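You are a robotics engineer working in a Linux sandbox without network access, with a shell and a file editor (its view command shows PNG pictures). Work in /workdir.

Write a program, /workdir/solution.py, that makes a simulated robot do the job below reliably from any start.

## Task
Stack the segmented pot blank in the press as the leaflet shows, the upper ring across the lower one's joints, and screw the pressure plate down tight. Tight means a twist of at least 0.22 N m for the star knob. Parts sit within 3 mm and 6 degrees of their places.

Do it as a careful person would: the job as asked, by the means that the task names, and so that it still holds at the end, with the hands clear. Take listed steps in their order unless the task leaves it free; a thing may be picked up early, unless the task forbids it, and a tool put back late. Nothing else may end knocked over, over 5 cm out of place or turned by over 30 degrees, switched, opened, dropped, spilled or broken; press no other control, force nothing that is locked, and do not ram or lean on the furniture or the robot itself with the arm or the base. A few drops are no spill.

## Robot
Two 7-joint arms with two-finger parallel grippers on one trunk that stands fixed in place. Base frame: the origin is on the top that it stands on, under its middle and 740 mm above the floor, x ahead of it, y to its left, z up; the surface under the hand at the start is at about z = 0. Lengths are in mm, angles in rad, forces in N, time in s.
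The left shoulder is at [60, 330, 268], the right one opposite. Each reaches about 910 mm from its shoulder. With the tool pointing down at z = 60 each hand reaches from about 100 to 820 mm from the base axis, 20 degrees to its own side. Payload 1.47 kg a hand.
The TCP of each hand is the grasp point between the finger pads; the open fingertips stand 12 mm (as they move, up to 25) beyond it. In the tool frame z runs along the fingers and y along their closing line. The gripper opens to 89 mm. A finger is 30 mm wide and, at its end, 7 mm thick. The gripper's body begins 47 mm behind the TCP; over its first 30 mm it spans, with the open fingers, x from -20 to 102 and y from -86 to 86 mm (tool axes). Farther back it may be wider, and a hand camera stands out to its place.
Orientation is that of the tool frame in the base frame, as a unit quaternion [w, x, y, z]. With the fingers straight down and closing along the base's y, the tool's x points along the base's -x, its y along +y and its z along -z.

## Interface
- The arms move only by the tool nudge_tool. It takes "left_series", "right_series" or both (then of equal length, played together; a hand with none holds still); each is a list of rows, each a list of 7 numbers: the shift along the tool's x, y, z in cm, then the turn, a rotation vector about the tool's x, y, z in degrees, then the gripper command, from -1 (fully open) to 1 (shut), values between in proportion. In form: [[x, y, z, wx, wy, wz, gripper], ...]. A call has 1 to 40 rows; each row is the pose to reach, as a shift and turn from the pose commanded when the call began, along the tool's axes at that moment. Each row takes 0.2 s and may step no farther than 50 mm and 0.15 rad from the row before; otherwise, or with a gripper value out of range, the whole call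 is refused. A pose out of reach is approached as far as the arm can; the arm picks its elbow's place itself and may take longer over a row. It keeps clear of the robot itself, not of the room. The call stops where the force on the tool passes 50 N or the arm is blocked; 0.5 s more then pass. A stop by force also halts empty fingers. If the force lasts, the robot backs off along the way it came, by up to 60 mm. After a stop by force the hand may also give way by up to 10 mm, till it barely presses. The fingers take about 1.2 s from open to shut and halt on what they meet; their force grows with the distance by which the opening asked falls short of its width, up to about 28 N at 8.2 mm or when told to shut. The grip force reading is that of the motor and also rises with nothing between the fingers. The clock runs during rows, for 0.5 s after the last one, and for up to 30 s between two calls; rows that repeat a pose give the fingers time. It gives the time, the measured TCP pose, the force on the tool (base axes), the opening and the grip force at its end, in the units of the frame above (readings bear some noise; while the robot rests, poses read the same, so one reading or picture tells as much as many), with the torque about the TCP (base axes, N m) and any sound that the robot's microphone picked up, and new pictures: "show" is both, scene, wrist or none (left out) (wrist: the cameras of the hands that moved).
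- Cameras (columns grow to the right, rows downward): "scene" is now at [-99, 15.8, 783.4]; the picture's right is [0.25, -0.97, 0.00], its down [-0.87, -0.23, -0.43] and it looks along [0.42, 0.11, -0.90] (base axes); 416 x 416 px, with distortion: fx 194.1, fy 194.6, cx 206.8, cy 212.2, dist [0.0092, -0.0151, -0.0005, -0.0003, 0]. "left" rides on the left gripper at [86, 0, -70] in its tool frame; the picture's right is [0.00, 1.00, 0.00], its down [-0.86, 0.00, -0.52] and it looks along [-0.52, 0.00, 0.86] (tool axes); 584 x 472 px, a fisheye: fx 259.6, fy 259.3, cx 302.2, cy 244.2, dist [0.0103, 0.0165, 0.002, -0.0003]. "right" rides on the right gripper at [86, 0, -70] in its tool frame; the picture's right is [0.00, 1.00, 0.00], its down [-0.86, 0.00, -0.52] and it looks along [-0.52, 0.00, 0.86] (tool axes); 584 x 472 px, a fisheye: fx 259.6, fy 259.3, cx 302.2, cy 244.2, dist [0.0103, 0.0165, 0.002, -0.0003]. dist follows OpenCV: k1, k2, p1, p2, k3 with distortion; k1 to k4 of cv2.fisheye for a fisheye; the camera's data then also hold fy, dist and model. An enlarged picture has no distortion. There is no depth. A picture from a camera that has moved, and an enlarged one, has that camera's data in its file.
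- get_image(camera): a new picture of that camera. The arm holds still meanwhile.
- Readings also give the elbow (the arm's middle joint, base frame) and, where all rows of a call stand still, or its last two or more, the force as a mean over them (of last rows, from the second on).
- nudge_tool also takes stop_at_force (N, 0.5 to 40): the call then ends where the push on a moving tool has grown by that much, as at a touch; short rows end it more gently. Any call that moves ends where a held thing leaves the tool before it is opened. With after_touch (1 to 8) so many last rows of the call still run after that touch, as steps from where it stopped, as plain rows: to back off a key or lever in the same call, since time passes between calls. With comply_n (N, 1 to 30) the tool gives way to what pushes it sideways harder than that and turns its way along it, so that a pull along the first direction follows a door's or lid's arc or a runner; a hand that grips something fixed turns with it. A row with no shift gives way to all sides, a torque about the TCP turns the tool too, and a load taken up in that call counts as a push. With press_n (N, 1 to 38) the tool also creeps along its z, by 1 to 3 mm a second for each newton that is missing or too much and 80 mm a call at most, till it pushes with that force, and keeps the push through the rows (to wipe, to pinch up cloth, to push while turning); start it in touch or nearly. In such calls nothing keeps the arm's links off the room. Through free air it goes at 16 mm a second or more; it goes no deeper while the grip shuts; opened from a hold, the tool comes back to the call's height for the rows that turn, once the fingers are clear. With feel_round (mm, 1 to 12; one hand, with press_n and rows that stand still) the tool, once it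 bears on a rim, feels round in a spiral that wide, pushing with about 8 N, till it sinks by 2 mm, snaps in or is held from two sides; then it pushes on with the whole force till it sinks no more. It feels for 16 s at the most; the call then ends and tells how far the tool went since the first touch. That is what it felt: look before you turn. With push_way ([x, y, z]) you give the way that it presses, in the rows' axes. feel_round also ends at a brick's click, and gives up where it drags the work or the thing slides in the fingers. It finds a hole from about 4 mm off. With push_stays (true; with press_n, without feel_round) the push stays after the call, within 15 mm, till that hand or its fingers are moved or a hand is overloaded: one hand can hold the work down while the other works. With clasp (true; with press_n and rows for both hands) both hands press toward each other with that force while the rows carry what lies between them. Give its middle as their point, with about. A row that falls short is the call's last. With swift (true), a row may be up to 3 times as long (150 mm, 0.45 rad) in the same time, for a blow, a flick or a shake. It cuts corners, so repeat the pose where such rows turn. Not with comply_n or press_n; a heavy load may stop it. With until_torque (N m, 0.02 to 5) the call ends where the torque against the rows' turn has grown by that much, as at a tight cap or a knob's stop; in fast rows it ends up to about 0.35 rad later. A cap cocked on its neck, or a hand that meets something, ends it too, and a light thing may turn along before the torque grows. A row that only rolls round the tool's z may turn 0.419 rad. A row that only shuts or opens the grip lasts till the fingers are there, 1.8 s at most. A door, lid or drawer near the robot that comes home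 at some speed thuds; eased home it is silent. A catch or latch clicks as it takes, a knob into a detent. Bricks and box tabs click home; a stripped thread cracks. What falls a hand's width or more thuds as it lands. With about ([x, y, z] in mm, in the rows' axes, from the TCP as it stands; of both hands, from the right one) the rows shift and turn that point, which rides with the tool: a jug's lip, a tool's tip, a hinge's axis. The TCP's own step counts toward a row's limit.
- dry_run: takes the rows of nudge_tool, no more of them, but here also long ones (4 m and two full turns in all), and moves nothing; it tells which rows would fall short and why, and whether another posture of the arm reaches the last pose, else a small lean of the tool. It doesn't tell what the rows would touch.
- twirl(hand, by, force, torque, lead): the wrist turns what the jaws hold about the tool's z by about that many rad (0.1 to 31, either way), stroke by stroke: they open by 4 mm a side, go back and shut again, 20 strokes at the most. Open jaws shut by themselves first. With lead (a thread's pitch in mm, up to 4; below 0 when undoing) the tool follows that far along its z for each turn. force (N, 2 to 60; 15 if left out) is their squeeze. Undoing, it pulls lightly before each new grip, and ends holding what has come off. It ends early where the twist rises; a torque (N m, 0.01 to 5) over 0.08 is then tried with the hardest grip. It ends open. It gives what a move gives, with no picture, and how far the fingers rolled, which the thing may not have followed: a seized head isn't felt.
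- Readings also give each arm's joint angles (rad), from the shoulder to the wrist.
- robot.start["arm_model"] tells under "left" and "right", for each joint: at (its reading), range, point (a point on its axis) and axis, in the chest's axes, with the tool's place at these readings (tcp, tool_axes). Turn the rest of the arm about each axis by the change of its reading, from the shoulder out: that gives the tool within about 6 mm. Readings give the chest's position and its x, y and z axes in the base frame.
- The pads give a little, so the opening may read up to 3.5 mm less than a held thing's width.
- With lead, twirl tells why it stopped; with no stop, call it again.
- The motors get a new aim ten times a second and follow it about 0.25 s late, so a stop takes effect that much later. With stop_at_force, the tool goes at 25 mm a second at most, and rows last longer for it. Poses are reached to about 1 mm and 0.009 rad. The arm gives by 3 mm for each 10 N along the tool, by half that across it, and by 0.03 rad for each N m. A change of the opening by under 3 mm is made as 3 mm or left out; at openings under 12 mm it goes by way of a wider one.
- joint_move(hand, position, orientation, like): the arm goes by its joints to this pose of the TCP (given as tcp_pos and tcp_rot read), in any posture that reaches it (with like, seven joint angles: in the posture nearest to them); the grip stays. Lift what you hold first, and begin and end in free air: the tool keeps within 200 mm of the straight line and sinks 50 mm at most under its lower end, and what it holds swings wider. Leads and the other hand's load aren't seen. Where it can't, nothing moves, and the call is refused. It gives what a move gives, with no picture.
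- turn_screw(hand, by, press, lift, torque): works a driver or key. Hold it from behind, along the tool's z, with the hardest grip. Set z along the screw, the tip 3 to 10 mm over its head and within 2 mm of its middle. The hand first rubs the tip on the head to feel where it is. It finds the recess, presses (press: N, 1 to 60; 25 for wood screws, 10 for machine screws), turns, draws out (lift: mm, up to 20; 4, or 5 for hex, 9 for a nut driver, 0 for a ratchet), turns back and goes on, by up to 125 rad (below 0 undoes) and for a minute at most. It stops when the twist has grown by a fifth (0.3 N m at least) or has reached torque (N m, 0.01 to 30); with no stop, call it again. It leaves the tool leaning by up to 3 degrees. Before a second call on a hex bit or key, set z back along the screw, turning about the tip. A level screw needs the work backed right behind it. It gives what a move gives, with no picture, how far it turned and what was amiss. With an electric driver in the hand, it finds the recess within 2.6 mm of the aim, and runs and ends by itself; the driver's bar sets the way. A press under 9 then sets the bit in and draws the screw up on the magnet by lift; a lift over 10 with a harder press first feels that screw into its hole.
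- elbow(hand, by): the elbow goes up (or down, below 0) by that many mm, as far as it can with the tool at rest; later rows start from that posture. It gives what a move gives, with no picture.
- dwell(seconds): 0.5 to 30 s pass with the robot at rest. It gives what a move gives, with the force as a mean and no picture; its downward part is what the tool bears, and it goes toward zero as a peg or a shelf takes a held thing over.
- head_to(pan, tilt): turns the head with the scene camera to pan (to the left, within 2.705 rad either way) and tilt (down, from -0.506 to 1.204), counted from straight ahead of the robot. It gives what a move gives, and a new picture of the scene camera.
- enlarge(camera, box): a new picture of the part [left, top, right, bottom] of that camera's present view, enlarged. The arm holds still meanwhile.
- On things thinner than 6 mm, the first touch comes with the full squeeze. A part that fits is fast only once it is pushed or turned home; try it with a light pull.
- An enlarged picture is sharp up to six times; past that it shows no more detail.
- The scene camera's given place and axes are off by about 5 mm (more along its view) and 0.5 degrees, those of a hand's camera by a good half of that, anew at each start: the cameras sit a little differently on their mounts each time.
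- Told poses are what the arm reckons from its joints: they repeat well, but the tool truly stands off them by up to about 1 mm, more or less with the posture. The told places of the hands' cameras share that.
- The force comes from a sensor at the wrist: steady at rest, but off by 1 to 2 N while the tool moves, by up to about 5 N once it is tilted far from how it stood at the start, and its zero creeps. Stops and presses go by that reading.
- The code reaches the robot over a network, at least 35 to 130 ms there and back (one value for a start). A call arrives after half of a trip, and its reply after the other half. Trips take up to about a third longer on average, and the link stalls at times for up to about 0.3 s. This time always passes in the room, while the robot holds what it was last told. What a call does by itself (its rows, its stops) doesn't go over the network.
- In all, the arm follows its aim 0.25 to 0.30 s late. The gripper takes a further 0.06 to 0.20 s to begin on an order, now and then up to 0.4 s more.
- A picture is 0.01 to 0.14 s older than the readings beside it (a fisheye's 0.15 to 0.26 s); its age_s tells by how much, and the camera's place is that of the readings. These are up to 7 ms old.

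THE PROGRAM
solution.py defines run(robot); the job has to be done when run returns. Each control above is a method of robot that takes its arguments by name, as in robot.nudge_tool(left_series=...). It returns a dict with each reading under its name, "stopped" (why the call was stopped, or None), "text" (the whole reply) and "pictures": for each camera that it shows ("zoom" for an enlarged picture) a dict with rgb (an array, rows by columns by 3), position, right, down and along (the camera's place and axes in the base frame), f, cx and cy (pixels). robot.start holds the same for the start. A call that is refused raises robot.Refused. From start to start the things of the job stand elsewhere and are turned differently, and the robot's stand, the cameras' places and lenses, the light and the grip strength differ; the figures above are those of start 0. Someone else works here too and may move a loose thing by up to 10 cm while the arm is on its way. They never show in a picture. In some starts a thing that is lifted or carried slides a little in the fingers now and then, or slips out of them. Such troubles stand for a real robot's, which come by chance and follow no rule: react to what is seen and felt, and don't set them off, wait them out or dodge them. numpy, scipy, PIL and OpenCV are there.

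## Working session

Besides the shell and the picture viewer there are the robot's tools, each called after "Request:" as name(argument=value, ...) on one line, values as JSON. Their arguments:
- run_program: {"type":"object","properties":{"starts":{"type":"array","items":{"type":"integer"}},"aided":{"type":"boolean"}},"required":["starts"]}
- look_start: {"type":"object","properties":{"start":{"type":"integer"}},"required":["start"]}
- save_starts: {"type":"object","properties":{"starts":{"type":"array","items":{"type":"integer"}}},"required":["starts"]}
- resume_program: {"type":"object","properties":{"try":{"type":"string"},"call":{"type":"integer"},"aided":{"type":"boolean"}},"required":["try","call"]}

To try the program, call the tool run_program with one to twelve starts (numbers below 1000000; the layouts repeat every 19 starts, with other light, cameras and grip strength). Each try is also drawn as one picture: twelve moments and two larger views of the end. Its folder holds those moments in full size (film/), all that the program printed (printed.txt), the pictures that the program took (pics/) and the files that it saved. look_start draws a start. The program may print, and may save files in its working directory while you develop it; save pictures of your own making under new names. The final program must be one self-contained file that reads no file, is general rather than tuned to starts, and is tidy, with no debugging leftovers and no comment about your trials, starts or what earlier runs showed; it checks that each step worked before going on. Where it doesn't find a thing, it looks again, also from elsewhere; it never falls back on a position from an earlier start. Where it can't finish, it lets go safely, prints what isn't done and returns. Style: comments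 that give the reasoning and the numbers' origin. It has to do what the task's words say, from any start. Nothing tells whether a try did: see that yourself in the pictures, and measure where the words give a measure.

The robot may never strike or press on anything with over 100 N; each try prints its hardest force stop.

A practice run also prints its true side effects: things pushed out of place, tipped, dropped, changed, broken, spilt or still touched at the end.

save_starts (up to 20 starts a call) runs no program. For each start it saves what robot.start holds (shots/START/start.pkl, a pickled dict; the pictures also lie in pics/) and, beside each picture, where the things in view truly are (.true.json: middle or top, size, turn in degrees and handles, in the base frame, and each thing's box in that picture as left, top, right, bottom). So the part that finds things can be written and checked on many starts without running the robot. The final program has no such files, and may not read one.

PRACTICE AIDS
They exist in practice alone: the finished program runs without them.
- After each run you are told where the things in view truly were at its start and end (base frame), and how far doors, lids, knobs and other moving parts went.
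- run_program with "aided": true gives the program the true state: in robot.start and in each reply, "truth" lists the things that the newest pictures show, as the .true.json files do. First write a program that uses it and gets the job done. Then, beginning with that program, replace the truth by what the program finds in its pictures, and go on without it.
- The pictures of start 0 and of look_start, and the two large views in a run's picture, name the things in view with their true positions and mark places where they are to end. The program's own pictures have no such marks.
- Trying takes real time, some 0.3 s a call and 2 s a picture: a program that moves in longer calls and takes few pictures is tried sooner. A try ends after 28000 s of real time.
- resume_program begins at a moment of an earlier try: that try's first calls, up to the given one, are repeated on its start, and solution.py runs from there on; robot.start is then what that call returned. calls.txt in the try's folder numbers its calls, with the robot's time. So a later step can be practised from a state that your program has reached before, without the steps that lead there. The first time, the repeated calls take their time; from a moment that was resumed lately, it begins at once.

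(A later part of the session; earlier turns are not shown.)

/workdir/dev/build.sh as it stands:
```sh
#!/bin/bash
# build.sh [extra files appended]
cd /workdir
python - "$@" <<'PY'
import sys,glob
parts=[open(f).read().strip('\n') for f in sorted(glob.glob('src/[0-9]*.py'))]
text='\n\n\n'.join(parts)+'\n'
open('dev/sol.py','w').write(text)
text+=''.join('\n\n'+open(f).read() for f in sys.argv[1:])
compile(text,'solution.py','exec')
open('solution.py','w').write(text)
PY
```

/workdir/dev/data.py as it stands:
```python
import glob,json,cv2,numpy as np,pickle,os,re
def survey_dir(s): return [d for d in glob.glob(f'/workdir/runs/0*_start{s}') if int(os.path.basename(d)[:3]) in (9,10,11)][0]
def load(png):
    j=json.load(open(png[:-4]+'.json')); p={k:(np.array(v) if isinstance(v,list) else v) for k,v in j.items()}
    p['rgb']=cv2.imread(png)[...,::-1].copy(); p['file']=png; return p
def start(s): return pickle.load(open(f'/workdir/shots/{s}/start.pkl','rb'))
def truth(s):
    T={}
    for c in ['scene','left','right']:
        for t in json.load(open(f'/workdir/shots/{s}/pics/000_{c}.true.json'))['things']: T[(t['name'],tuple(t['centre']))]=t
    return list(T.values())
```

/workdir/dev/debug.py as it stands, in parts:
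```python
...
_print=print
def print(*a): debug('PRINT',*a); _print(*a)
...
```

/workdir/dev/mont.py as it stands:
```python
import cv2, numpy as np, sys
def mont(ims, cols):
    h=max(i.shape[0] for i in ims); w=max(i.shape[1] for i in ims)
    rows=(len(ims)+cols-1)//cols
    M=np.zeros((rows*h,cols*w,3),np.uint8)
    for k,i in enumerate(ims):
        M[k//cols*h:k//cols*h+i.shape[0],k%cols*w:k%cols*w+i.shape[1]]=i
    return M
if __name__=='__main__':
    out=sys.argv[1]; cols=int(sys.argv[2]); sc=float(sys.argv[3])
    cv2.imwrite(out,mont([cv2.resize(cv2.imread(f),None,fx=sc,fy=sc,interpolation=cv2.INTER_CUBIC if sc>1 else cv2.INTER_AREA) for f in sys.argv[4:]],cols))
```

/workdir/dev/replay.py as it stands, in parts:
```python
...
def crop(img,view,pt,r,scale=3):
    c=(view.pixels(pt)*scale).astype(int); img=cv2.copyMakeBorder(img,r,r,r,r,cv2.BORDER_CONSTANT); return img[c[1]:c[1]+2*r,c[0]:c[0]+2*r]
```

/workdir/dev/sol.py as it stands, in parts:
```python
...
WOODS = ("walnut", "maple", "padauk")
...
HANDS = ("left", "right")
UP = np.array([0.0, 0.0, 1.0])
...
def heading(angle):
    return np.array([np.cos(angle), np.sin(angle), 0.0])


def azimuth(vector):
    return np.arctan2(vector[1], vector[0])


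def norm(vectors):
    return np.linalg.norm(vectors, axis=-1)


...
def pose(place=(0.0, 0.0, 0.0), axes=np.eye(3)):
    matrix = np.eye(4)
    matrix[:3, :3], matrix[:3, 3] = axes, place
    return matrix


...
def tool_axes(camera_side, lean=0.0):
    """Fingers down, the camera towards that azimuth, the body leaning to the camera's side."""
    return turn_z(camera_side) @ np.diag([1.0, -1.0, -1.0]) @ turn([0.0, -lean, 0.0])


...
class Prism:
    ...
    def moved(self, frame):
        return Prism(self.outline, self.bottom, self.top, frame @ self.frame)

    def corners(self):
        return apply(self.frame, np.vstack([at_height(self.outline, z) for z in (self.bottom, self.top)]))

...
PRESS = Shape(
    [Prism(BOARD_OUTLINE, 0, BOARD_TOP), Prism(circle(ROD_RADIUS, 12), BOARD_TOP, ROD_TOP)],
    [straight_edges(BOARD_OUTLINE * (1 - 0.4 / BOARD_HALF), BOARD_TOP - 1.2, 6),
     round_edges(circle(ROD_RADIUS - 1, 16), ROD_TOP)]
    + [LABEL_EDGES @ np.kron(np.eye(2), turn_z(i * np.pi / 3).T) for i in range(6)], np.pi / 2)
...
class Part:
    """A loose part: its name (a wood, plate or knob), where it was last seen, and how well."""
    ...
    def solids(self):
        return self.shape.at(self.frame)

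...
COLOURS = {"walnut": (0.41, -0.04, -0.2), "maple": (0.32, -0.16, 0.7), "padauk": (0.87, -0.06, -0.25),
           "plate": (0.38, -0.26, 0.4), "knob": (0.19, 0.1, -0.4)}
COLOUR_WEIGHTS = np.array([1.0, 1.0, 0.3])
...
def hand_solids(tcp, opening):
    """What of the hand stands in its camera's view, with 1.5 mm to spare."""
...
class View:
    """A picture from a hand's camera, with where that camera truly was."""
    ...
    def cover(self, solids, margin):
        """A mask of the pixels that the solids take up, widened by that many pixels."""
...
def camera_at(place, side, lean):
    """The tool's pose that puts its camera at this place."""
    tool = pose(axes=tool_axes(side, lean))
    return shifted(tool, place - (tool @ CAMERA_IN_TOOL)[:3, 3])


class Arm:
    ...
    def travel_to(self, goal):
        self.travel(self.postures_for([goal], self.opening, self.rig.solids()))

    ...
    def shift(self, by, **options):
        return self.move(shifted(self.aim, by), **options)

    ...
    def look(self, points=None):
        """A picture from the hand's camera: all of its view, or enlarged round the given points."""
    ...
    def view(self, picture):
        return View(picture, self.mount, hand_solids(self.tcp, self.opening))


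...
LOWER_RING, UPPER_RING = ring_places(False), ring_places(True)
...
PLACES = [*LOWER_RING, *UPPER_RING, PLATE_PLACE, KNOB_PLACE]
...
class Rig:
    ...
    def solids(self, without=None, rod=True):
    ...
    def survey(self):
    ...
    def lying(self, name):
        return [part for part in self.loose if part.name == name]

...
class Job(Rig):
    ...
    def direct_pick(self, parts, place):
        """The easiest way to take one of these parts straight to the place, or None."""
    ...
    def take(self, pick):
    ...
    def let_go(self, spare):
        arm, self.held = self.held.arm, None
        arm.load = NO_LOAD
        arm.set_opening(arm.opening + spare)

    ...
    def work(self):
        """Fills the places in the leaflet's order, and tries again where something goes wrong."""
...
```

```bash
cd /workdir && cat dev/replay.py dev/mkresume.py dev/ed.py; ls shots | head -3; python - <<'E'
import json,glob
f=sorted(glob.glob('/workdir/shots/*/pics/*left.true.json'))[0]
print(json.dumps(json.load(open(f)))[:700])
E
```

```text
"""Matches debug lines of a run with its pictures."""
import sys,re; sys.path.insert(0,'/workdir/dev')
from t_detect import *
def frame_of(s):
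    v=[float(x) for x in s.replace('|',' ').split()]; return pose(v[:3],turn(np.radians(v[3:])))
def pictures(run):
    calls=[l.split() for l in open(run+'/calls.txt')]
    times=[float(c[1]) for c in calls if c[3] in('get_image','enlarge')]
    files=sorted(f for f in glob.glob(run+'/pics/*.png') if not os.path.basename(f).startswith('000_'))
    assert len(times)==len(files),(len(times),len(files))
    return list(zip(times,files))
def mounts(run):
    return {m[1]:(frame_of(m[2]),frame_of(m[3])) for m in re.finditer(r'calibrated (\w+) \d \((.*?)\) [\d.]+ \((.*?)\)',open(run+'/debug.txt').read())}
def events(run,key):
    P=pictures(run); last=None
    for l in open(run+'/debug.txt'):
        if ' pick ' in l: last=l
        if key in l:
            t=int(l.split()[0]); tt,f=min(P,key=lambda p:abs(p[0]-t-0.5))
            yield l.strip(),f,last
def draw(view,shape,frame,col=(0,255,0),solids=(),scale=3,img=None):
    if img is None: img=cv2.resize(view.lens['rgb'][...,::-1],None,fx=scale,fy=scale,interpolation=cv2.INTER_CUBIC)
    pts=apply(frame,shape.edges[:,:3]); pts=pts[view.shows(pts,[*shape.at(frame),*solids])]
    for p in (view.pixels(pts)+0.5)*scale-0.5: cv2.circle(img,tuple(np.round(p).astype(int).tolist()),1,col,-1)
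    return img
def crop(img,view,pt,r,scale=3):
    c=(view.pixels(pt)*scale).astype(int); img=cv2.copyMakeBorder(img,r,r,r,r,cv2.BORDER_CONSTANT); return img[c[1]:c[1]+2*r,c[0]:c[0]+2*r]
"""mkresume.py run time [body file]: writes dev/resume.py and prints the call to resume from."""
import sys,base64,zlib; sys.path.insert(0,'/workdir/dev')
from replay import *
run,t=sys.argv[1],int(sys.argv[2]); s=int(run.split('start')[1].strip('/'))
f='%s/state_%04d.pkl'%(run,t)
if os.path.exists(f): S=pickle.load(open(f,'rb'))
else:
    M=mounts(run); P=M['left'][0]; L=[x for x in truth(s) if x['name']=='leaflet'][0]
    S=dict(press=P,leaflet=level_pose(L['centre'][0]-96.5,L['centre'][1],0,0),span=P[1,3]+np.array([-500.,500]),
      loose=[('knob',level_pose(*x['centre'][:2],0,np.radians(x['yaw'])),3.) for x in truth(s) if 'knob' in x['name']],
      placed={p.title:P@p.frame for p in [*LOWER_RING,*UPPER_RING,PLATE_PLACE]},arms={h:(*M[h],None,52.,False) for h in HANDS})
st=start(s); S['model']=st['arm_model']; S['pictures']={h:dict(st['pictures'][h],rgb=np.zeros((472,584,0))) for h in HANDS}
blob=base64.b64encode(zlib.compress(pickle.dumps(S))).decode()
body=open(sys.argv[3]).read() if len(sys.argv)>3 else '    job.work()\n'
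open('/workdir/dev/resume.py','w').write('''
def run(robot):
    import pickle,base64,zlib
    S=pickle.loads(zlib.decompress(base64.b64decode("%s")))
    class Proxy:
        def __getattr__(self,k): return getattr(robot,k)
    proxy=Proxy(); proxy.start=dict(robot.start,arm_model=S['model'],pictures=S['pictures'])
    job=Job(proxy); job.press,job.leaflet,job.span=S['press'],S['leaflet'],S['span']
    job.loose=[Part(*x) for x in S['loose']]
    job.placed={p:Part(p.name,S['placed'][p.title]) for p in [*LOWER_RING,*UPPER_RING,PLATE_PLACE,KNOB_PLACE] if p.title in S['placed']}
    for h,a in job.arms.items():
        a.press,a.mount,aim,a.asked_opening,a.parked=S['arms'][h]
        if aim is not None: a.aim=aim
        else: a.asked_opening=a.opening; a.parked=np.abs(a.posture-PARKED).max()<0.3
'''%blob+body)
print([l.strip() for l in open(run+'/calls.txt') if t-2<=float(l.split()[1])<t+2])
def sub(f,*pairs):
    f='/workdir/src/'+f
    s=open(f).read()
    for a,b in pairs:
        assert a in s,(f,a)
        s=s.replace(a,b)
    open(f,'w').write(s)
def between(f,a,b,new):
    f='/workdir/src/'+f
    s=open(f).read(); i=s.index(a); j=len(s) if b is None else s.index(b,i)
    open(f,'w').write(s[:i]+new+s[j:])
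0
1
10
{"time_s": 0.0, "things": [{"name": "walnut segment", "centre": [159.0, 233.0, 11.0], "size": [71.0, 24.0, 22.0], "yaw": 84.0, "tilt": 0, "foot_top_z": [0.0, 22.0], "box": [315, -40, 375, -9]}, {"name": "walnut segment", "centre": [456.0, -66.0, 11.0], "size": [71.0, 24.0, 22.0], "yaw": 136.0, "tilt": 0, "foot_top_z": [0.0, 22.0], "box": [137, 170, 170, 210]}, {"name": "maple segment", "centre": [190.0, 137.0, 11.0], "size": [71.0, 24.0, 22.0], "yaw": -125.0, "tilt": 0, "foot_top_z": [0.0, 22.0], "box": [243, -31, 298, 13]}, {"name": "maple segment", "centre": [236.0, -57.0, 11.0], "size": [71.0, 24.0, 22.0], "yaw": -82.0, "tilt": 0, "foot_top_z": [0.0, 22.0], "box": [106, 28, 161, 69]}, {"n
```

```bash
cd /workdir && cat > dev/drops.py <<'E'
def run(robot):
    import pickle
    job=Job(robot); job.survey()
    rng=np.random.default_rng(int(abs(robot.start['left_tcp_pos'][0]*1000+robot.start['right_tcp_pos'][1]*77)))
    k=int(rng.choice([0,2,3,5,6,6,8,9]))
    full=Job.to_do
    Job.to_do=lambda self:[p for p in PLACES[:k] if p not in self.placed]
    job.work()
    for n,name in enumerate(rng.permutation(WOODS)):
      try:
        pick=job.direct_pick(job.lying(name),[p for p in UPPER_RING if p.name==name][0])
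        if pick is None: continue
        job.take(pick); arm=pick.arm
        for _ in range(20):
            spot=job.press[:3,3]+rng.uniform(25,125)*heading(rng.uniform(0,7))+175*UP
            try: arm.travel_to(pose(spot,tool_axes(rng.uniform(0,7),rng.uniform(-.25,.25)))); break
            except Unreachable: pass
        arm.shift(-20*UP)
        job.let_go(60)
        views=[]; truth={}
        centre=job.press[:3,3]; corners=PRESS.solids[0].moved(job.press@np.diag([1.7,1.7,1,1])).corners()
        for side in azimuth(centre-arm.kinematics.shoulder)+np.array([-2.,0,2]):
            try:
                arm.travel_to(camera_at(centre+125*heading(side)+275*UP,side,0.0)); v=arm.look(corners)
                views.append((v.lens,arm.tcp.copy(),arm.opening))
            except Unreachable: pass
        r=robot.get_image(camera=arm.hand)
        pickle.dump(dict(name=str(name),views=views,mount=arm.mount,press=arm.press,leaflet=job.leaflet,wall=job.wall,span=job.span,truth=r['truth'],spot=spot,
            loose=[(p.name,p.frame,p.doubt) for p in job.loose],placed={q.title:p.frame for q,p in job.placed.items()},
            start={k_:robot.start[k_] for k_ in robot.start if k_!='pictures'},lens={h:dict(robot.start['pictures'][h],rgb=np.zeros((472,584,0))) for h in HANDS},
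            arms={h:(a.press,a.mount) for h,a in job.arms.items()}),open('drop%d.pkl'%n,'wb'))
      except Trouble as e:
        _print('trouble',e)
        if job.held: job.let_go(60)
    _print('k',k)
E
dev/build.sh dev/debug.py dev/drops.py
```

```text
(no output)
```

Request:
run_program(starts=[0,1,3,5,7,8,9,12,13,15], aided=true)

```text
start 0: the program ran to its end; ended at 307 s after 216 calls; force stops 0; side effects: none; picture: runs/020_start0/film.png
truly, at the start (base frame, mm): walnut segment middle [159.0, 233.0, 11.0], turned 84.0 degrees; walnut segment middle [456.0, -66.0, 11.0], turned 136.0 degrees; maple segment middle [190.0, 137.0, 11.0], turned -125.0 degrees; maple segment middle [236.0, -57.0, 11.0], turned -82.0 degrees; padauk segment middle [352.0, 35.0, 11.0], turned -105.0 degrees; padauk segment middle [115.0, 431.0, 11.0], turned 113.0 degrees; walnut segment middle [222.0, -144.0, 11.0], turned 136.0 degrees; walnut segment middle [104.0, 146.0, 11.0], turned 39.0 degrees; maple segment middle [217.0, 633.0, 11.0], turned -6.0 degrees; maple segment middle [423.0, 31.0, 11.0], turned -40.0 degrees; padauk segment middle [321.0, 406.0, 11.0], turned -30.0 degrees; padauk segment middle [368.0, 481.0, 11.0], turned -141.0 degrees; pressure plate middle [311.0, -281.0, 16.0], turned -23.0 degrees; star knob middle [408.0, 349.0, 12.0], turned 141.0 degrees; leaflet middle [631.0, 221.0, 133.0], turned -90.0 degrees
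truly, at the end (base frame, mm): walnut segment middle [159.0, 233.0, 11.0], turned 84.0 degrees; walnut segment middle [400.0, 190.0, 29.0], turned 90.0 degrees; maple segment middle [190.0, 137.0, 11.0], turned -125.0 degrees; maple segment middle [375.0, 234.0, 29.0], turned 150.0 degrees; padauk segment middle [325.0, 233.0, 29.0], turned -150.0 degrees; padauk segment middle [115.0, 431.0, 11.0], turned 113.0 degrees; walnut segment middle [300.0, 190.0, 29.0], turned -90.0 degrees; walnut segment middle [104.0, 146.0, 11.0], turned 39.0 degrees; maple segment middle [327.0, 345.0, 12.0], turned -125.0 degrees; maple segment middle [324.0, 147.0, 29.0], turned -30.0 degrees; padauk segment middle [323.0, 408.0, 11.0], turned -24.0 degrees; padauk segment middle [374.0, 201.0, 45.0], turned 161.0 degrees; pressure plate middle [311.0, -281.0, 16.0], turned -23.0 degrees; star knob middle [408.0, 349.0, 12.0], turned 141.0 degrees; leaflet middle [631.0, 221.0, 133.0], turned -90.0 degrees
trouble the walnut is not where it was
k 5

start 1: the program ran to its end; ended at 226 s after 146 calls; force stops 0; side effects: none; picture: runs/020_start1/film.png
truly, at the start (base frame, mm): walnut segment middle [467.0, 184.0, 11.0], turned 23.0 degrees; walnut segment middle [364.0, -112.0, 11.0], turned 70.0 degrees; maple segment middle [386.0, 495.0, 11.0], turned 80.0 degrees; maple segment middle [103.0, -137.0, 11.0], turned 112.0 degrees; padauk segment middle [442.0, -202.0, 11.0], turned 48.0 degrees; padauk segment middle [349.0, 382.0, 11.0], turned 55.0 degrees; walnut segment middle [291.0, -137.0, 11.0], turned -106.0 degrees; walnut segment middle [208.0, -90.0, 11.0], turned 37.0 degrees; maple segment middle [197.0, 251.0, 11.0], turned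 -16.0 degrees; maple segment middle [285.0, -249.0, 11.0], turned 141.0 degrees; padauk segment middle [350.0, 189.0, 11.0], turned -86.0 degrees; padauk segment middle [196.0, 26.0, 11.0], turned -147.0 degrees; pressure plate middle [410.0, -415.0, 16.0], turned 76.0 degrees; star knob middle [183.0, 350.0, 12.0], turned -66.0 degrees; leaflet middle [620.0, 52.0, 133.0], turned -90.0 degrees
truly, at the end (base frame, mm): walnut segment middle [197.0, 161.0, 11.0], turned 50.0 degrees; walnut segment middle [400.0, 40.0, 29.0], turned 90.0 degrees; maple segment middle [480.0, 0.0, 11.0], turned 118.0 degrees; maple segment middle [103.0, -137.0, 11.0], turned 112.0 degrees; padauk segment middle [442.0, -202.0, 11.0], turned 48.0 degrees; padauk segment middle [349.0, 382.0, 11.0], turned 55.0 degrees; walnut segment middle [300.0, 40.0, 29.0], turned -90.0 degrees; walnut segment middle [208.0, -90.0, 11.0], turned 37.0 degrees; maple segment middle [197.0, 251.0, 11.0], turned -16.0 degrees; maple segment middle [285.0, -249.0, 11.0], turned 141.0 degrees; padauk segment middle [350.0, 189.0, 11.0], turned -86.0 degrees; padauk segment middle [524.0, 87.0, 37.0], turned -156.0 degrees; pressure plate middle [410.0, -415.0, 16.0], turned 76.0 degrees; star knob middle [183.0, 350.0, 12.0], turned -66.0 degrees; leaflet middle [620.0, 52.0, 133.0], turned -90.0 degrees
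trouble the padauk slipped out of the fingers
k 2

start 3: the program ran to its end; ended at 381 s after 263 calls; force stops 0; side effects: none; picture: runs/020_start3/film.png
truly, at the start (base frame, mm): walnut segment middle [146.0, 537.0, 11.0], turned -54.0 degrees; walnut segment middle [169.0, -235.0, 11.0], turned 35.0 degrees; maple segment middle [464.0, 286.0, 11.0], turned 75.0 degrees; maple segment middle [301.0, 16.0, 11.0], turned -48.0 degrees; padauk segment middle [127.0, 120.0, 11.0], turned -177.0 degrees; padauk segment middle [405.0, 618.0, 11.0], turned -155.0 degrees; walnut segment middle [191.0, -69.0, 11.0], turned -19.0 degrees; walnut segment middle [383.0, -24.0, 11.0], turned 45.0 degrees; maple segment middle [425.0, 404.0, 11.0], turned 78.0 degrees; maple segment middle [181.0, 55.0, 11.0], turned -144.0 degrees; padauk segment middle [181.0, 393.0, 11.0], turned 35.0 degrees; padauk segment middle [169.0, 267.0, 11.0], turned -168.0 degrees; pressure plate middle [418.0, -227.0, 16.0], turned -70.0 degrees; star knob middle [303.0, 455.0, 12.0], turned -53.0 degrees; leaflet middle [621.0, 212.0, 133.0], turned -92.0 degrees
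truly, at the end (base frame, mm): walnut segment middle [146.0, 537.0, 11.0], turned -54.0 degrees; walnut segment middle [505.0, 270.0, 12.0], turned 84.0 degrees; maple segment middle [463.0, 286.0, 11.0], turned 76.0 degrees; maple segment middle [325.0, 147.0, 29.0], turned -30.0 degrees; padauk segment middle [325.0, 234.0, 29.0], turned -150.0 degrees; padauk segment middle [405.0, 618.0, 11.0], turned -155.0 degrees; walnut segment middle [300.0, 190.0, 29.0], turned -89.0 degrees; walnut segment middle [400.0, 190.0, 29.0], turned 90.0 degrees; maple segment middle [375.0, 233.0, 29.0], turned 150.0 degrees; maple segment middle [338.0, 209.0, 43.0], turned -176.0 degrees; padauk segment middle [181.0, 393.0, 11.0], turned 35.0 degrees; padauk segment middle [215.0, 62.0, 11.0], turned 166.0 degrees; pressure plate middle [418.0, -227.0, 16.0], turned -70.0 degrees; star knob middle [303.0, 455.0, 12.0], turned -53.0 degrees; leaflet middle [621.0, 212.0, 133.0], turned -92.0 degrees; cork guard middle [275.0, 945.0, 12.0], turned 90.0 degrees
At the first maple segment of the lower ring: the fingers missed the maple.
k 5

start 5: the program ran to its end; ended at 371 s after 255 calls; force stops 0; side effects: none; picture: runs/020_start5/film.png
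truly, at the start (base frame, mm): walnut segment middle [200.0, 358.0, 11.0], turned 149.0 degrees; walnut segment middle [129.0, -160.0, 11.0], turned 132.0 degrees; maple segment middle [273.0, 533.0, 11.0], turned -142.0 degrees; maple segment middle [193.0, -75.0, 11.0], turned 164.0 degrees; padauk segment middle [293.0, -38.0, 11.0], turned -71.0 degrees; padauk segment middle [444.0, 386.0, 11.0], turned -139.0 degrees; walnut segment middle [395.0, -88.0, 11.0], turned 82.0 degrees; walnut segment middle [458.0, 19.0, 11.0], turned -42.0 degrees; maple segment middle [437.0, 630.0, 11.0], turned 92.0 degrees; maple segment middle [200.0, 198.0, 11.0], turned 81.0 degrees; padauk segment middle [426.0, 498.0, 11.0], turned -167.0 degrees; padauk segment middle [280.0, 465.0, 11.0], turned 177.0 degrees; pressure plate middle [382.0, -220.0, 16.0], turned 94.0 degrees; star knob middle [341.0, 384.0, 12.0], turned 81.0 degrees; leaflet middle [624.0, 190.0, 133.0], turned -90.0 degrees
truly, at the end (base frame, mm): walnut segment middle [200.0, 358.0, 11.0], turned 149.0 degrees; walnut segment middle [400.0, 190.0, 29.0], turned 90.0 degrees; maple segment middle [492.0, 304.0, 11.0], turned 37.0 degrees; maple segment middle [375.0, 234.0, 29.0], turned 150.0 degrees; padauk segment middle [325.0, 234.0, 29.0], turned -150.0 degrees; padauk segment middle [436.0, 318.0, 11.0], turned -119.0 degrees; walnut segment middle [300.0, 191.0, 29.0], turned -90.0 degrees; walnut segment middle [362.0, 152.0, 51.0], turned -137.0 degrees; maple segment middle [437.0, 630.0, 11.0], turned 92.0 degrees; maple segment middle [325.0, 146.0, 29.0], turned -30.0 degrees; padauk segment middle [375.0, 147.0, 29.0], turned 30.0 degrees; padauk segment middle [280.0, 465.0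, 11.0], turned 177.0 degrees; pressure plate middle [382.0, -220.0, 16.0], turned 94.0 degrees; star knob middle [341.0, 384.0, 12.0], turned 81.0 degrees; leaflet middle [624.0, 190.0, 133.0], turned -90.0 degrees
trouble the padauk slipped out of the fingers
k 6

start 7: the program ran to its end; ended at 162 s after 92 calls; force stops 0; side effects: none; picture: runs/020_start7/film.png
truly, at the start (base frame, mm): walnut segment middle [308.0, 428.0, 11.0], turned 87.0 degrees; walnut segment middle [441.0, -5.0, 11.0], turned -53.0 degrees; maple segment middle [487.0, 562.0, 11.0], turned 35.0 degrees; maple segment middle [302.0, 20.0, 11.0], turned 45.0 degrees; padauk segment middle [471.0, 232.0, 11.0], turned 133.0 degrees; padauk segment middle [196.0, 81.0, 11.0], turned 56.0 degrees; walnut segment middle [305.0, -70.0, 11.0], turned 119.0 degrees; walnut segment middle [72.0, 85.0, 11.0], turned 56.0 degrees; maple segment middle [300.0, 586.0, 11.0], turned 66.0 degrees; maple segment middle [340.0, -272.0, 11.0], turned 92.0 degrees; padauk segment middle [149.0, 173.0, 11.0], turned 122.0 degrees; padauk segment middle [373.0, 378.0, 11.0], turned 84.0 degrees; pressure plate middle [539.0, -146.0, 16.0], turned 71.0 degrees; star knob middle [512.0, 444.0, 12.0], turned -29.0 degrees; leaflet middle [617.0, 173.0, 133.0], turned -90.0 degrees
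truly, at the end (base frame, mm): walnut segment middle [308.0, 428.0, 11.0], turned 87.0 degrees; walnut segment middle [441.0, -8.0, 11.0], turned -51.0 degrees; maple segment middle [487.0, 562.0, 11.0], turned 35.0 degrees; maple segment middle [302.0, 20.0, 11.0], turned 45.0 degrees; padauk segment middle [472.0, 235.0, 11.0], turned 135.0 degrees; padauk segment middle [196.0, 81.0, 11.0], turned 56.0 degrees; walnut segment middle [305.0, -70.0, 11.0], turned 119.0 degrees; walnut segment middle [72.0, 85.0, 11.0], turned 56.0 degrees; maple segment middle [375.0, 184.0, 34.0], turned -119.0 degrees; padauk segment middle [149.0, 173.0, 11.0], turned 122.0 degrees; padauk segment middle [422.0, 29.0, 12.0], turned 2.0 degrees; pressure plate middle [539.0, -146.0, 16.0], turned 71.0 degrees; star knob middle [512.0, 444.0, 12.0], turned -29.0 degrees; leaflet middle [617.0, 173.0, 133.0], turned -90.0 degrees
trouble the walnut lies otherwise than it seemed to
k 0

start 8: the program ran to its end; ended at 407 s after 270 calls; force stops 0; side effects: none; picture: runs/020_start8/film.png
truly, at the start (base frame, mm): walnut segment middle [478.0, 433.0, 11.0], turned -73.0 degrees; walnut segment middle [519.0, -169.0, 11.0], turned 126.0 degrees; maple segment middle [208.0, 172.0, 11.0], turned -145.0 degrees; maple segment middle [190.0, -19.0, 11.0], turned -136.0 degrees; padauk segment middle [347.0, -79.0, 11.0], turned 81.0 degrees; padauk segment middle [393.0, 435.0, 11.0], turned 25.0 degrees; walnut segment middle [206.0, -181.0, 11.0], turned -149.0 degrees; walnut segment middle [420.0, -270.0, 11.0], turned -25.0 degrees; maple segment middle [292.0, 284.0, 11.0], turned 54.0 degrees; maple segment middle [436.0, -103.0, 11.0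], turned -76.0 degrees; padauk segment middle [180.0, 295.0, 11.0], turned -75.0 degrees; padauk segment middle [433.0, 253.0, 11.0], turned 18.0 degrees; pressure plate middle [279.0, -344.0, 16.0], turned -151.0 degrees; star knob middle [279.0, 446.0, 12.0], turned -25.0 degrees; leaflet middle [613.0, 161.0, 133.0], turned -92.0 degrees
truly, at the end (base frame, mm): walnut segment middle [300.0, 90.0, 29.0], turned -90.0 degrees; walnut segment middle [471.0, 105.0, 11.0], turned -97.0 degrees; maple segment middle [208.0, 172.0, 11.0], turned -145.0 degrees; maple segment middle [324.0, 47.0, 29.0], turned -30.0 degrees; padauk segment middle [325.0, 133.0, 29.0], turned -150.0 degrees; padauk segment middle [393.0, 435.0, 11.0], turned 25.0 degrees; walnut segment middle [206.0, -181.0, 11.0], turned -149.0 degrees; walnut segment middle [400.0, 89.0, 29.0], turned 90.0 degrees; maple segment middle [373.0, 223.0, 11.0], turned -179.0 degrees; maple segment middle [375.0, 134.0, 29.0], turned 150.0 degrees; padauk segment middle [496.0, 84.0, 11.0], turned -101.0 degrees; padauk segment middle [374.0, 47.0, 29.0], turned 30.0 degrees; pressure plate middle [279.0, -344.0, 16.0], turned -151.0 degrees; star knob middle [279.0, 446.0, 12.0], turned -25.0 degrees; leaflet middle [613.0, 161.0, 133.0], turned -92.0 degrees; drilled spike block middle [410.0, 800.0, 14.0], turned -90.0 degrees
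k 6

start 9: the program ran to its end; ended at 362 s after 254 calls; force stops 0; side effects: none; picture: runs/020_start9/film.png
truly, at the start (base frame, mm): walnut segment middle [477.0, 344.0, 11.0], turned 102.0 degrees; walnut segment middle [252.0, -25.0, 11.0], turned -5.0 degrees; maple segment middle [185.0, 304.0, 11.0], turned 126.0 degrees; maple segment middle [468.0, -214.0, 11.0], turned 62.0 degrees; padauk segment middle [305.0, 321.0, 11.0], turned 49.0 degrees; padauk segment middle [224.0, 406.0, 11.0], turned -15.0 degrees; walnut segment middle [140.0, 207.0, 11.0], turned 140.0 degrees; walnut segment middle [548.0, 2.0, 11.0], turned -175.0 degrees; maple segment middle [313.0, 474.0, 11.0], turned -20.0 degrees; maple segment middle [137.0, 40.0, 11.0], turned 92.0 degrees; padauk segment middle [303.0, 661.0, 11.0], turned 106.0 degrees; padauk segment middle [392.0, 390.0, 11.0], turned 89.0 degrees; pressure plate middle [266.0, -287.0, 16.0], turned 176.0 degrees; star knob middle [129.0, 575.0, 12.0], turned -93.0 degrees; leaflet middle [614.0, 277.0, 133.0], turned -88.0 degrees
truly, at the end (base frame, mm): walnut segment middle [477.0, 344.0, 11.0], turned 102.0 degrees; walnut segment middle [400.0, 190.0, 29.0], turned 90.0 degrees; maple segment middle [185.0, 304.0, 11.0], turned 126.0 degrees; maple segment middle [324.0, 147.0, 29.0], turned -30.0 degrees; padauk segment middle [325.0, 234.0, 29.0], turned -150.0 degrees; padauk segment middle [224.0, 406.0, 11.0], turned -15.0 degrees; walnut segment middle [300.0, 191.0, 29.0], turned -90.0 degrees; walnut segment middle [275.0, 42.0, 12.0], turned -39.0 degrees; maple segment middle [402.0, 345.0, 12.0], turned -48.0 degrees; maple segment middle [375.0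, 234.0, 29.0], turned 150.0 degrees; padauk segment middle [303.0, 661.0, 11.0], turned 106.0 degrees; padauk segment middle [409.0, 219.0, 51.0], turned 14.0 degrees; pressure plate middle [266.0, -287.0, 16.0], turned 176.0 degrees; star knob middle [129.0, 575.0, 12.0], turned -93.0 degrees; leaflet middle [614.0, 277.0, 133.0], turned -88.0 degrees
k 5

start 12: the program ran to its end; ended at 348 s after 257 calls; force stops 0; side effects: none; picture: runs/020_start12/film.png
truly, at the start (base frame, mm): walnut segment middle [163.0, 263.0, 11.0], turned 10.0 degrees; walnut segment middle [434.0, -184.0, 11.0], turned -54.0 degrees; maple segment middle [214.0, 126.0, 11.0], turned -88.0 degrees; maple segment middle [276.0, -340.0, 11.0], turned -70.0 degrees; padauk segment middle [300.0, -239.0, 11.0], turned -7.0 degrees; padauk segment middle [421.0, 157.0, 11.0], turned 130.0 degrees; walnut segment middle [268.0, -147.0, 11.0], turned 119.0 degrees; walnut segment middle [190.0, -266.0, 11.0], turned 55.0 degrees; maple segment middle [311.0, 142.0, 11.0], turned 59.0 degrees; maple segment middle [135.0, 2.0, 11.0], turned -122.0 degrees; padauk segment middle [79.0, 114.0, 11.0], turned 33.0 degrees; padauk segment middle [293.0, 417.0, 11.0], turned -172.0 degrees; pressure plate middle [456.0, -439.0, 16.0], turned -109.0 degrees; star knob middle [372.0, 270.0, 12.0], turned 74.0 degrees; leaflet middle [621.0, -79.0, 133.0], turned -92.0 degrees
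truly, at the end (base frame, mm): walnut segment middle [493.0, 13.0, 11.0], turned -15.0 degrees; walnut segment middle [300.0, -10.0, 29.0], turned -90.0 degrees; maple segment middle [326.0, -54.0, 30.0], turned -30.0 degrees; maple segment middle [488.0, -25.0, 12.0], turned 8.0 degrees; padauk segment middle [300.0, -239.0, 11.0], turned -7.0 degrees; padauk segment middle [326.0, 181.0, 12.0], turned 51.0 degrees; walnut segment middle [348.0, -161.0, 11.0], turned 122.0 degrees; walnut segment middle [400.0, -11.0, 29.0], turned 90.0 degrees; maple segment middle [375.0, 33.0, 29.0], turned 150.0 degrees; maple segment middle [135.0, 2.0, 11.0], turned -122.0 degrees; padauk segment middle [79.0, 114.0, 11.0], turned 33.0 degrees; padauk segment middle [325.0, 33.0, 29.0], turned -150.0 degrees; pressure plate middle [456.0, -439.0, 16.0], turned -109.0 degrees; star knob middle [372.0, 270.0, 12.0], turned 74.0 degrees; leaflet middle [621.0, -79.0, 133.0], turned -92.0 degrees; drilled spike block middle [410.0, 700.0, 14.0], turned -90.0 degrees
At the first walnut segment of the lower ring: the fingers missed the walnut.
At the first walnut segment of the lower ring: the walnut is not where it was.
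k 5

start 13: the program ran to its end; ended at 282 s after 195 calls; force stops 0; side effects: none; picture: runs/020_start13/film.png
truly, at the start (base frame, mm): walnut segment middle [220.0, 170.0, 11.0], turned -151.0 degrees; walnut segment middle [76.0, -196.0, 11.0], turned -149.0 degrees; maple segment middle [177.0, 398.0, 11.0], turned 67.0 degrees; maple segment middle [17.0, -105.0, 11.0], turned -115.0 degrees; padauk segment middle [352.0, -199.0, 11.0], turned 33.0 degrees; padauk segment middle [116.0, 189.0, 11.0], turned -122.0 degrees; walnut segment middle [144.0, -113.0, 11.0], turned -71.0 degrees; walnut segment middle [347.0, -115.0, 11.0], turned 67.0 degrees; maple segment middle [346.0, 301.0, 11.0], turned -178.0 degrees; maple segment middle [375.0, 217.0, 11.0], turned -104.0 degrees; padauk segment middle [437.0, 297.0, 11.0], turned 83.0 degrees; padauk segment middle [139.0, 10.0, 11.0], turned 8.0 degrees; pressure plate middle [270.0, -444.0, 16.0], turned -36.0 degrees; star knob middle [431.0, 515.0, 12.0], turned -123.0 degrees; leaflet middle [555.0, 2.0, 133.0], turned -90.0 degrees
truly, at the end (base frame, mm): walnut segment middle [280.0, 6.0, 34.0], turned 61.0 degrees; walnut segment middle [76.0, -196.0, 11.0], turned -149.0 degrees; maple segment middle [177.0, 398.0, 11.0], turned 67.0 degrees; maple segment middle [17.0, -105.0, 11.0], turned -115.0 degrees; padauk segment middle [352.0, -199.0, 11.0], turned 33.0 degrees; padauk segment middle [116.0, 189.0, 11.0], turned -122.0 degrees; walnut segment middle [250.0, 40.0, 29.0], turned -90.0 degrees; walnut segment middle [350.0, 40.0, 29.0], turned 90.0 degrees; maple segment middle [325.0, 84.0, 29.0], turned 150.0 degrees; maple segment middle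 [424.0, 72.0, 12.0], turned -97.0 degrees; padauk segment middle [319.0, 16.0, 34.0], turned 82.0 degrees; padauk segment middle [139.0, 10.0, 11.0], turned 8.0 degrees; pressure plate middle [270.0, -444.0, 16.0], turned -36.0 degrees; star knob middle [431.0, 515.0, 12.0], turned -123.0 degrees; leaflet middle [555.0, 2.0, 133.0], turned -90.0 degrees
k 3

start 15: the program ran to its end; ended at 411 s after 260 calls; force stops 0; side effects: none; picture: runs/020_start15/film.png
truly, at the start (base frame, mm): walnut segment middle [412.0, 389.0, 11.0], turned -94.0 degrees; walnut segment middle [247.0, -81.0, 11.0], turned -106.0 degrees; maple segment middle [126.0, 170.0, 11.0], turned -142.0 degrees; maple segment middle [159.0, -274.0, 11.0], turned 13.0 degrees; padauk segment middle [560.0, -184.0, 11.0], turned -78.0 degrees; padauk segment middle [352.0, 234.0, 11.0], turned 55.0 degrees; walnut segment middle [427.0, -89.0, 11.0], turned -150.0 degrees; walnut segment middle [175.0, -9.0, 11.0], turned 132.0 degrees; maple segment middle [204.0, 257.0, 11.0], turned 113.0 degrees; maple segment middle [323.0, -88.0, 11.0], turned -46.0 degrees; padauk segment middle [191.0, 539.0, 11.0], turned 109.0 degrees; padauk segment middle [426.0, 292.0, 11.0], turned 73.0 degrees; pressure plate middle [407.0, -397.0, 16.0], turned 162.0 degrees; star knob middle [313.0, 420.0, 12.0], turned -165.0 degrees; leaflet middle [592.0, 156.0, 133.0], turned -91.0 degrees
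truly, at the end (base frame, mm): walnut segment middle [412.0, 389.0, 11.0], turned -94.0 degrees; walnut segment middle [300.0, 90.0, 29.0], turned -90.0 degrees; maple segment middle [325.0, 47.0, 29.0], turned -30.0 degrees; maple segment middle [159.0, -274.0, 11.0], turned 13.0 degrees; padauk segment middle [382.0, 280.0, 11.0], turned 117.0 degrees; padauk segment middle [325.0, 134.0, 29.0], turned -150.0 degrees; walnut segment middle [127.0, -28.0, 12.0], turned 180.0 degrees; walnut segment middle [400.0, 91.0, 29.0], turned 90.0 degrees; maple segment middle [277.0, 284.0, 11.0], turned 13.0 degrees; maple segment middle [375.0, 134.0, 29.0], turned 150.0 degrees; padauk segment middle [191.0, 539.0, 11.0], turned 109.0 degrees; padauk segment middle [375.0, 47.0, 29.0], turned 30.0 degrees; pressure plate middle [407.0, -397.0, 16.0], turned 162.0 degrees; star knob middle [313.0, 420.0, 12.0], turned -165.0 degrees; leaflet middle [592.0, 156.0, 133.0], turned -91.0 degrees; cork guard middle [275.0, 735.0, 12.0], turned 90.0 degrees
k 6
```

```bash
cd /workdir && cat dev/t_detect.py | head -30; cat > dev/t_drop.py <<'E'
import sys; sys.path.insert(0,'/workdir/dev')
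from replay import *
from mont import mont
def cases():
    for f in sorted(glob.glob('/workdir/runs/02[01]_start*/drop*.pkl')):
        D=pickle.load(open(f,'rb')); D['file']=f
        yield D
def views_of(D): return [View(p,D['mount'],hand_solids(t,o)) for p,t,o in D['views']]
def unknown(D):
    known=[Part(*x).middle for x in D['loose']]+[Part('walnut',f).middle for f in D['placed'].values()]
    T=D['truth']; T=T['things'] if isinstance(T,dict) else T
    return [t for t in T if 'segment' in t['name'] and min(norm(np.array(known)-t['centre']))>12]
if __name__=='__main__':
    ims=[]
    for D in cases():
        U=[t for t in unknown(D) if t['name'].startswith(D['name'])]
        print(D['file'][14:],D['name'],len(D['views']),[(np.round(np.array(t['centre'])-D['press'][:3,3]).tolist(),t['yaw'],t['tilt']) for t in U])
        if U and U[0]['centre'][2]>13: ims.append(cv2.resize(D['views'][1][0]['rgb'][...,::-1],(420,420)))
    cv2.imwrite('/tmp/m.png',mont(ims,4))
E
python dev/t_drop.py
```

```text
import sys,time; sys.path.insert(0,'/workdir/dev')
from data import *
from sol import *
np.set_printoptions(precision=2,suppress=True,linewidth=170)
def mkview(p,opening=88.8,mount=np.eye(4)):
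    v=View(p,mount,[]); v.hand=hand_solids(v.told@inverse(CAMERA_IN_TOOL),opening); return v
def short(n): return {'pressure plate':'plate','star knob':'knob'}.get(n,n.split()[0])
if __name__=='__main__':
  PR={}
  for s in range(19):
    T=truth(s); t0=time.time()
    V=[mkview(load(f)) for f in sorted(glob.glob(survey_dir(s)+'/pics/0*_[lr]*.png'))]
    press=find_press(V); t1=time.time()
    if press is None: print(s,'NO PRESS'); continue
    PR[s]=press
    leaf=find_leaflet(V,press); L=[t for t in T if t['name']=='leaflet'][0]; t2=time.time()
    print(s,'press',press[:2,3],round(np.degrees(azimuth(press[:3,0])),1),'leaf',None if leaf is None else (leaf[:2,3]-np.array(L['centre'][:2])+[96.5,0],round(np.degrees(azimuth(leaf[:3,0]))-L['yaw']-90)),end=' ')
    seen={}; false=[]
    P=level_pose(*(np.round((press[:2,3]-[0,40])/50)*50+[0,40]),0,0); PR[s]=P
    for h in 'lr':
        W=[v for v in V if v.lens['file'].split('_')[-1][0]==h]
        for v in W: v.mount=np.eye(4)
        fit_edges(W,PRESS,P,(1e-3,)*6,(8,5,3),mount_spreads=(3,3,3,.005,.005,.005))
    for k,v in enumerate(V):
        for p in find_parts(v,PRESS.at(press)+[LEAFLET.moved(leaf)]):
            i=int(np.argmin([norm(p.middle[:2]-t['centre'][:2]) for t in T])); t=T[i]
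            e=norm(p.middle[:2]-t['centre'][:2]); da=np.degrees(wrap(azimuth(p.frame[:3,0])-np.radians(t['yaw']),p.shape.period))
            if e>15 or short(t['name'])!=p.name: false.append((k,p.name,p.middle[:2].round().tolist(),round(p.doubt,1))); continue
            seen.setdefault(i,[]).append((p.doubt,e,da,p.flat))
    best=[min(v) for v in seen.values()]
020_start0/drop1.pkl maple 3 [([-23.0, 156.0, 12.0], -125.0, 90)]
020_start0/drop2.pkl padauk 3 [([24.0, 12.0, 45.0], 161.0, 99)]
020_start1/drop0.pkl walnut 3 [([-153.0, 121.0, 11.0], 50.0, 180)]
020_start1/drop1.pkl maple 3 [([130.0, -40.0, 11.0], 118.0, 0)]
020_start12/drop0.pkl maple 3 [([134.0, -6.0, 12.0], -5.0, 90)]
020_start12/drop1.pkl padauk 3 [([-25.0, 191.0, 12.0], 51.0, 90)]
020_start12/drop2.pkl walnut 3 [([142.0, 23.0, 11.0], -15.0, 0), ([-3.0, -151.0, 11.0], 122.0, 0)]
020_start13/drop0.pkl padauk 3 [([17.0, -25.0, 34.0], 81.0, 90)]
020_start13/drop1.pkl maple 3 [([124.0, 32.0, 12.0], -97.0, 90)]
020_start13/drop2.pkl walnut 3 [([-20.0, -35.0, 34.0], 61.0, 90)]
020_start15/drop0.pkl walnut 3 [([-223.0, -119.0, 12.0], 180.0, 90)]
020_start15/drop1.pkl padauk 3 [([32.0, 189.0, 11.0], 117.0, 0)]
020_start15/drop2.pkl maple 3 [([-73.0, 193.0, 11.0], 13.0, 0)]
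020_start3/drop0.pkl maple 3 [([-12.0, 21.0, 45.0], 177.0, 122)]
020_start3/drop1.pkl walnut 3 [([155.0, 80.0, 12.0], 84.0, 90)]
020_start3/drop2.pkl padauk 3 [([-135.0, -128.0, 11.0], 166.0, 0)]
020_start5/drop1.pkl walnut 3 [([12.0, -38.0, 51.0], -137.0, 0)]
020_start5/drop2.pkl maple 3 [([142.0, 114.0, 11.0], 37.0, 180)]
020_start7/drop0.pkl padauk 3 [([71.0, -160.0, 12.0], 2.0, 90)]
020_start7/drop1.pkl maple 3 [([24.0, -5.0, 34.0], -119.0, 90)]
020_start8/drop0.pkl walnut 3 [([137.0, 9.0, 11.0], -95.0, 180)]
020_start8/drop1.pkl maple 3 [([23.0, 133.0, 11.0], -179.0, 180)]
020_start8/drop2.pkl padauk 3 [([146.0, -6.0, 11.0], -101.0, 0)]
020_start9/drop0.pkl walnut 3 [([-74.0, -149.0, 12.0], -39.0, 90)]
020_start9/drop1.pkl padauk 3 [([59.0, 29.0, 51.0], 14.0, 0)]
020_start9/drop2.pkl maple 3 [([52.0, 155.0, 12.0], -48.0, 90)]
```

View /tmp/m.png

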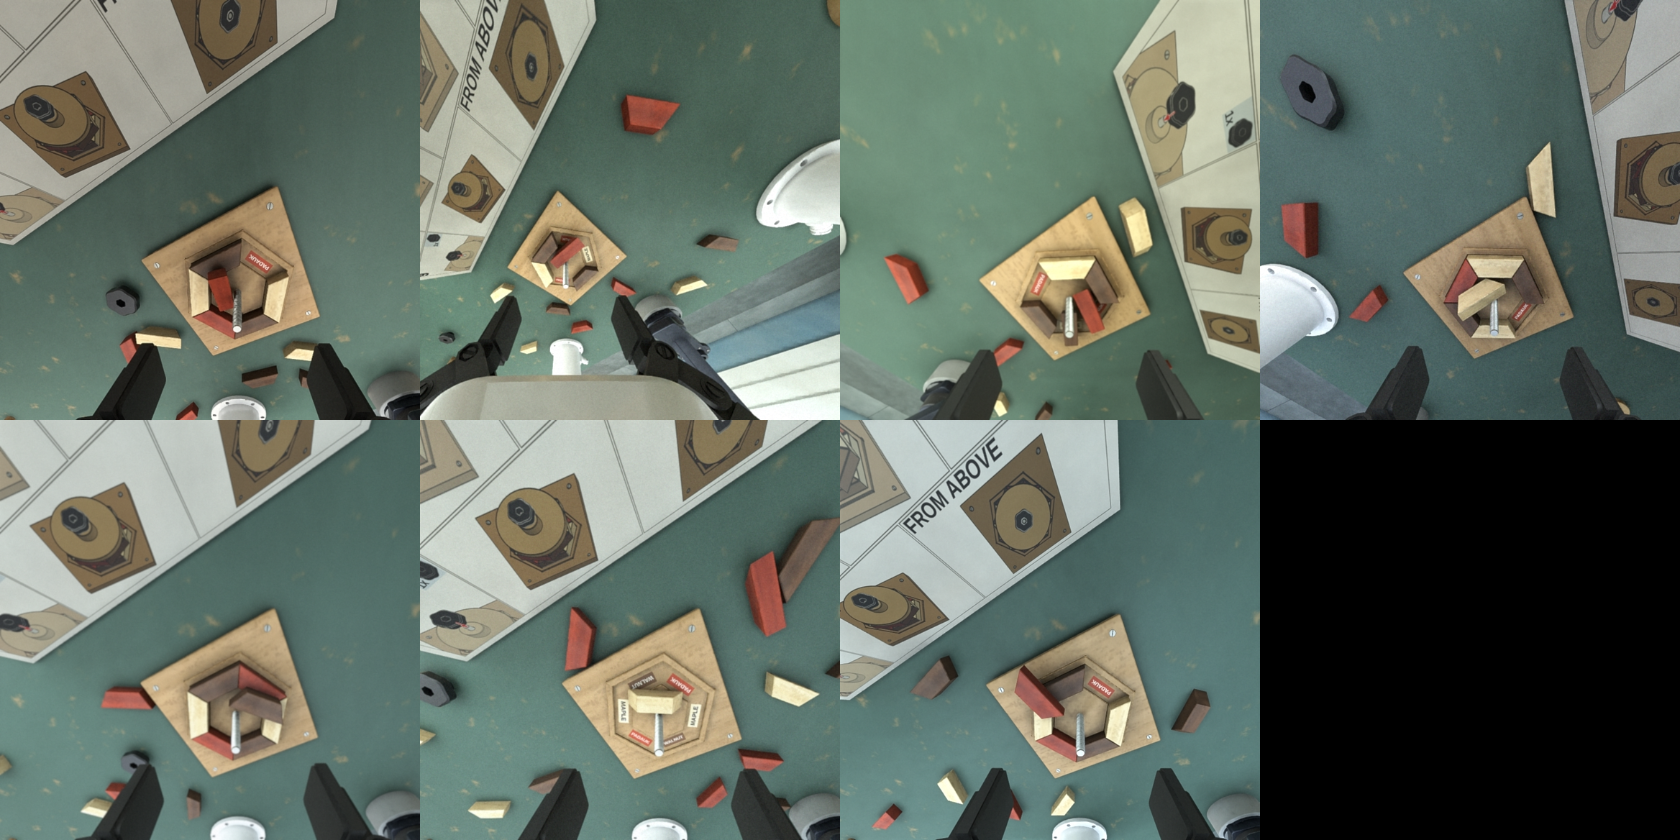

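```bash
cd /workdir && cat > dev/t_stray.py <<'E'
import sys; sys.path.insert(0,'/workdir/dev')
from t_drop import *
from scipy.ndimage import map_coordinates
ALL=dict(COLOURS,bench=(0,0,0),paper=(0.2,0.05,0.7))
def evidence(view,name,same):
    misfits={k:norm((view.colours-c)*COLOUR_WEIGHTS) for k,c in ALL.items()}
    own=misfits.pop(name)
    e=np.clip((np.min(list(misfits.values()),axis=0)-own)/0.05,-1,1).astype(np.float32)
    return np.where(view.cover(same,2),np.minimum(e,0),e)
def rig_of(D):
    class R: start=dict(D['start'],pictures=D['lens'])
    job=Job(R); job.press,job.leaflet,job.wall,job.span=D['press'],D['leaflet'],D['wall'],D['span']
    job.loose=[Part(*x) for x in D['loose']]
    job.placed={p:Part(p.name,D['placed'][p.title]) for p in PLACES if p.title in D['placed']}
    for h,a in job.arms.items(): a.press,a.mount=D['arms'][h]
    return job
if __name__=='__main__':
    ims=[]
    for D in cases():
        U=[t for t in unknown(D) if t['name'].startswith(D['name'])]
        if U[0]['centre'][2]<13: continue
        job=rig_of(D); v=views_of(D)[0]
        same=[s for p in [*job.loose,*job.placed.values()] if p.name==D['name'] for s in p.solids()]
        e=evidence(v,D['name'],same)
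        big=cv2.resize(v.lens['rgb'][...,::-1],None,fx=1.5,fy=1.5); E=cv2.resize(np.dstack([(e*127+128).astype(np.uint8)]*3),None,fx=1.5,fy=1.5)
        ims+=[crop(big,v,D['press'][:3,3]+20*UP,140,1.5),crop(E,v,D['press'][:3,3]+20*UP,140,1.5)]
    cv2.imwrite('/tmp/m.png',mont(ims,6))
E
python dev/t_stray.py
```

```text
(no output)
```

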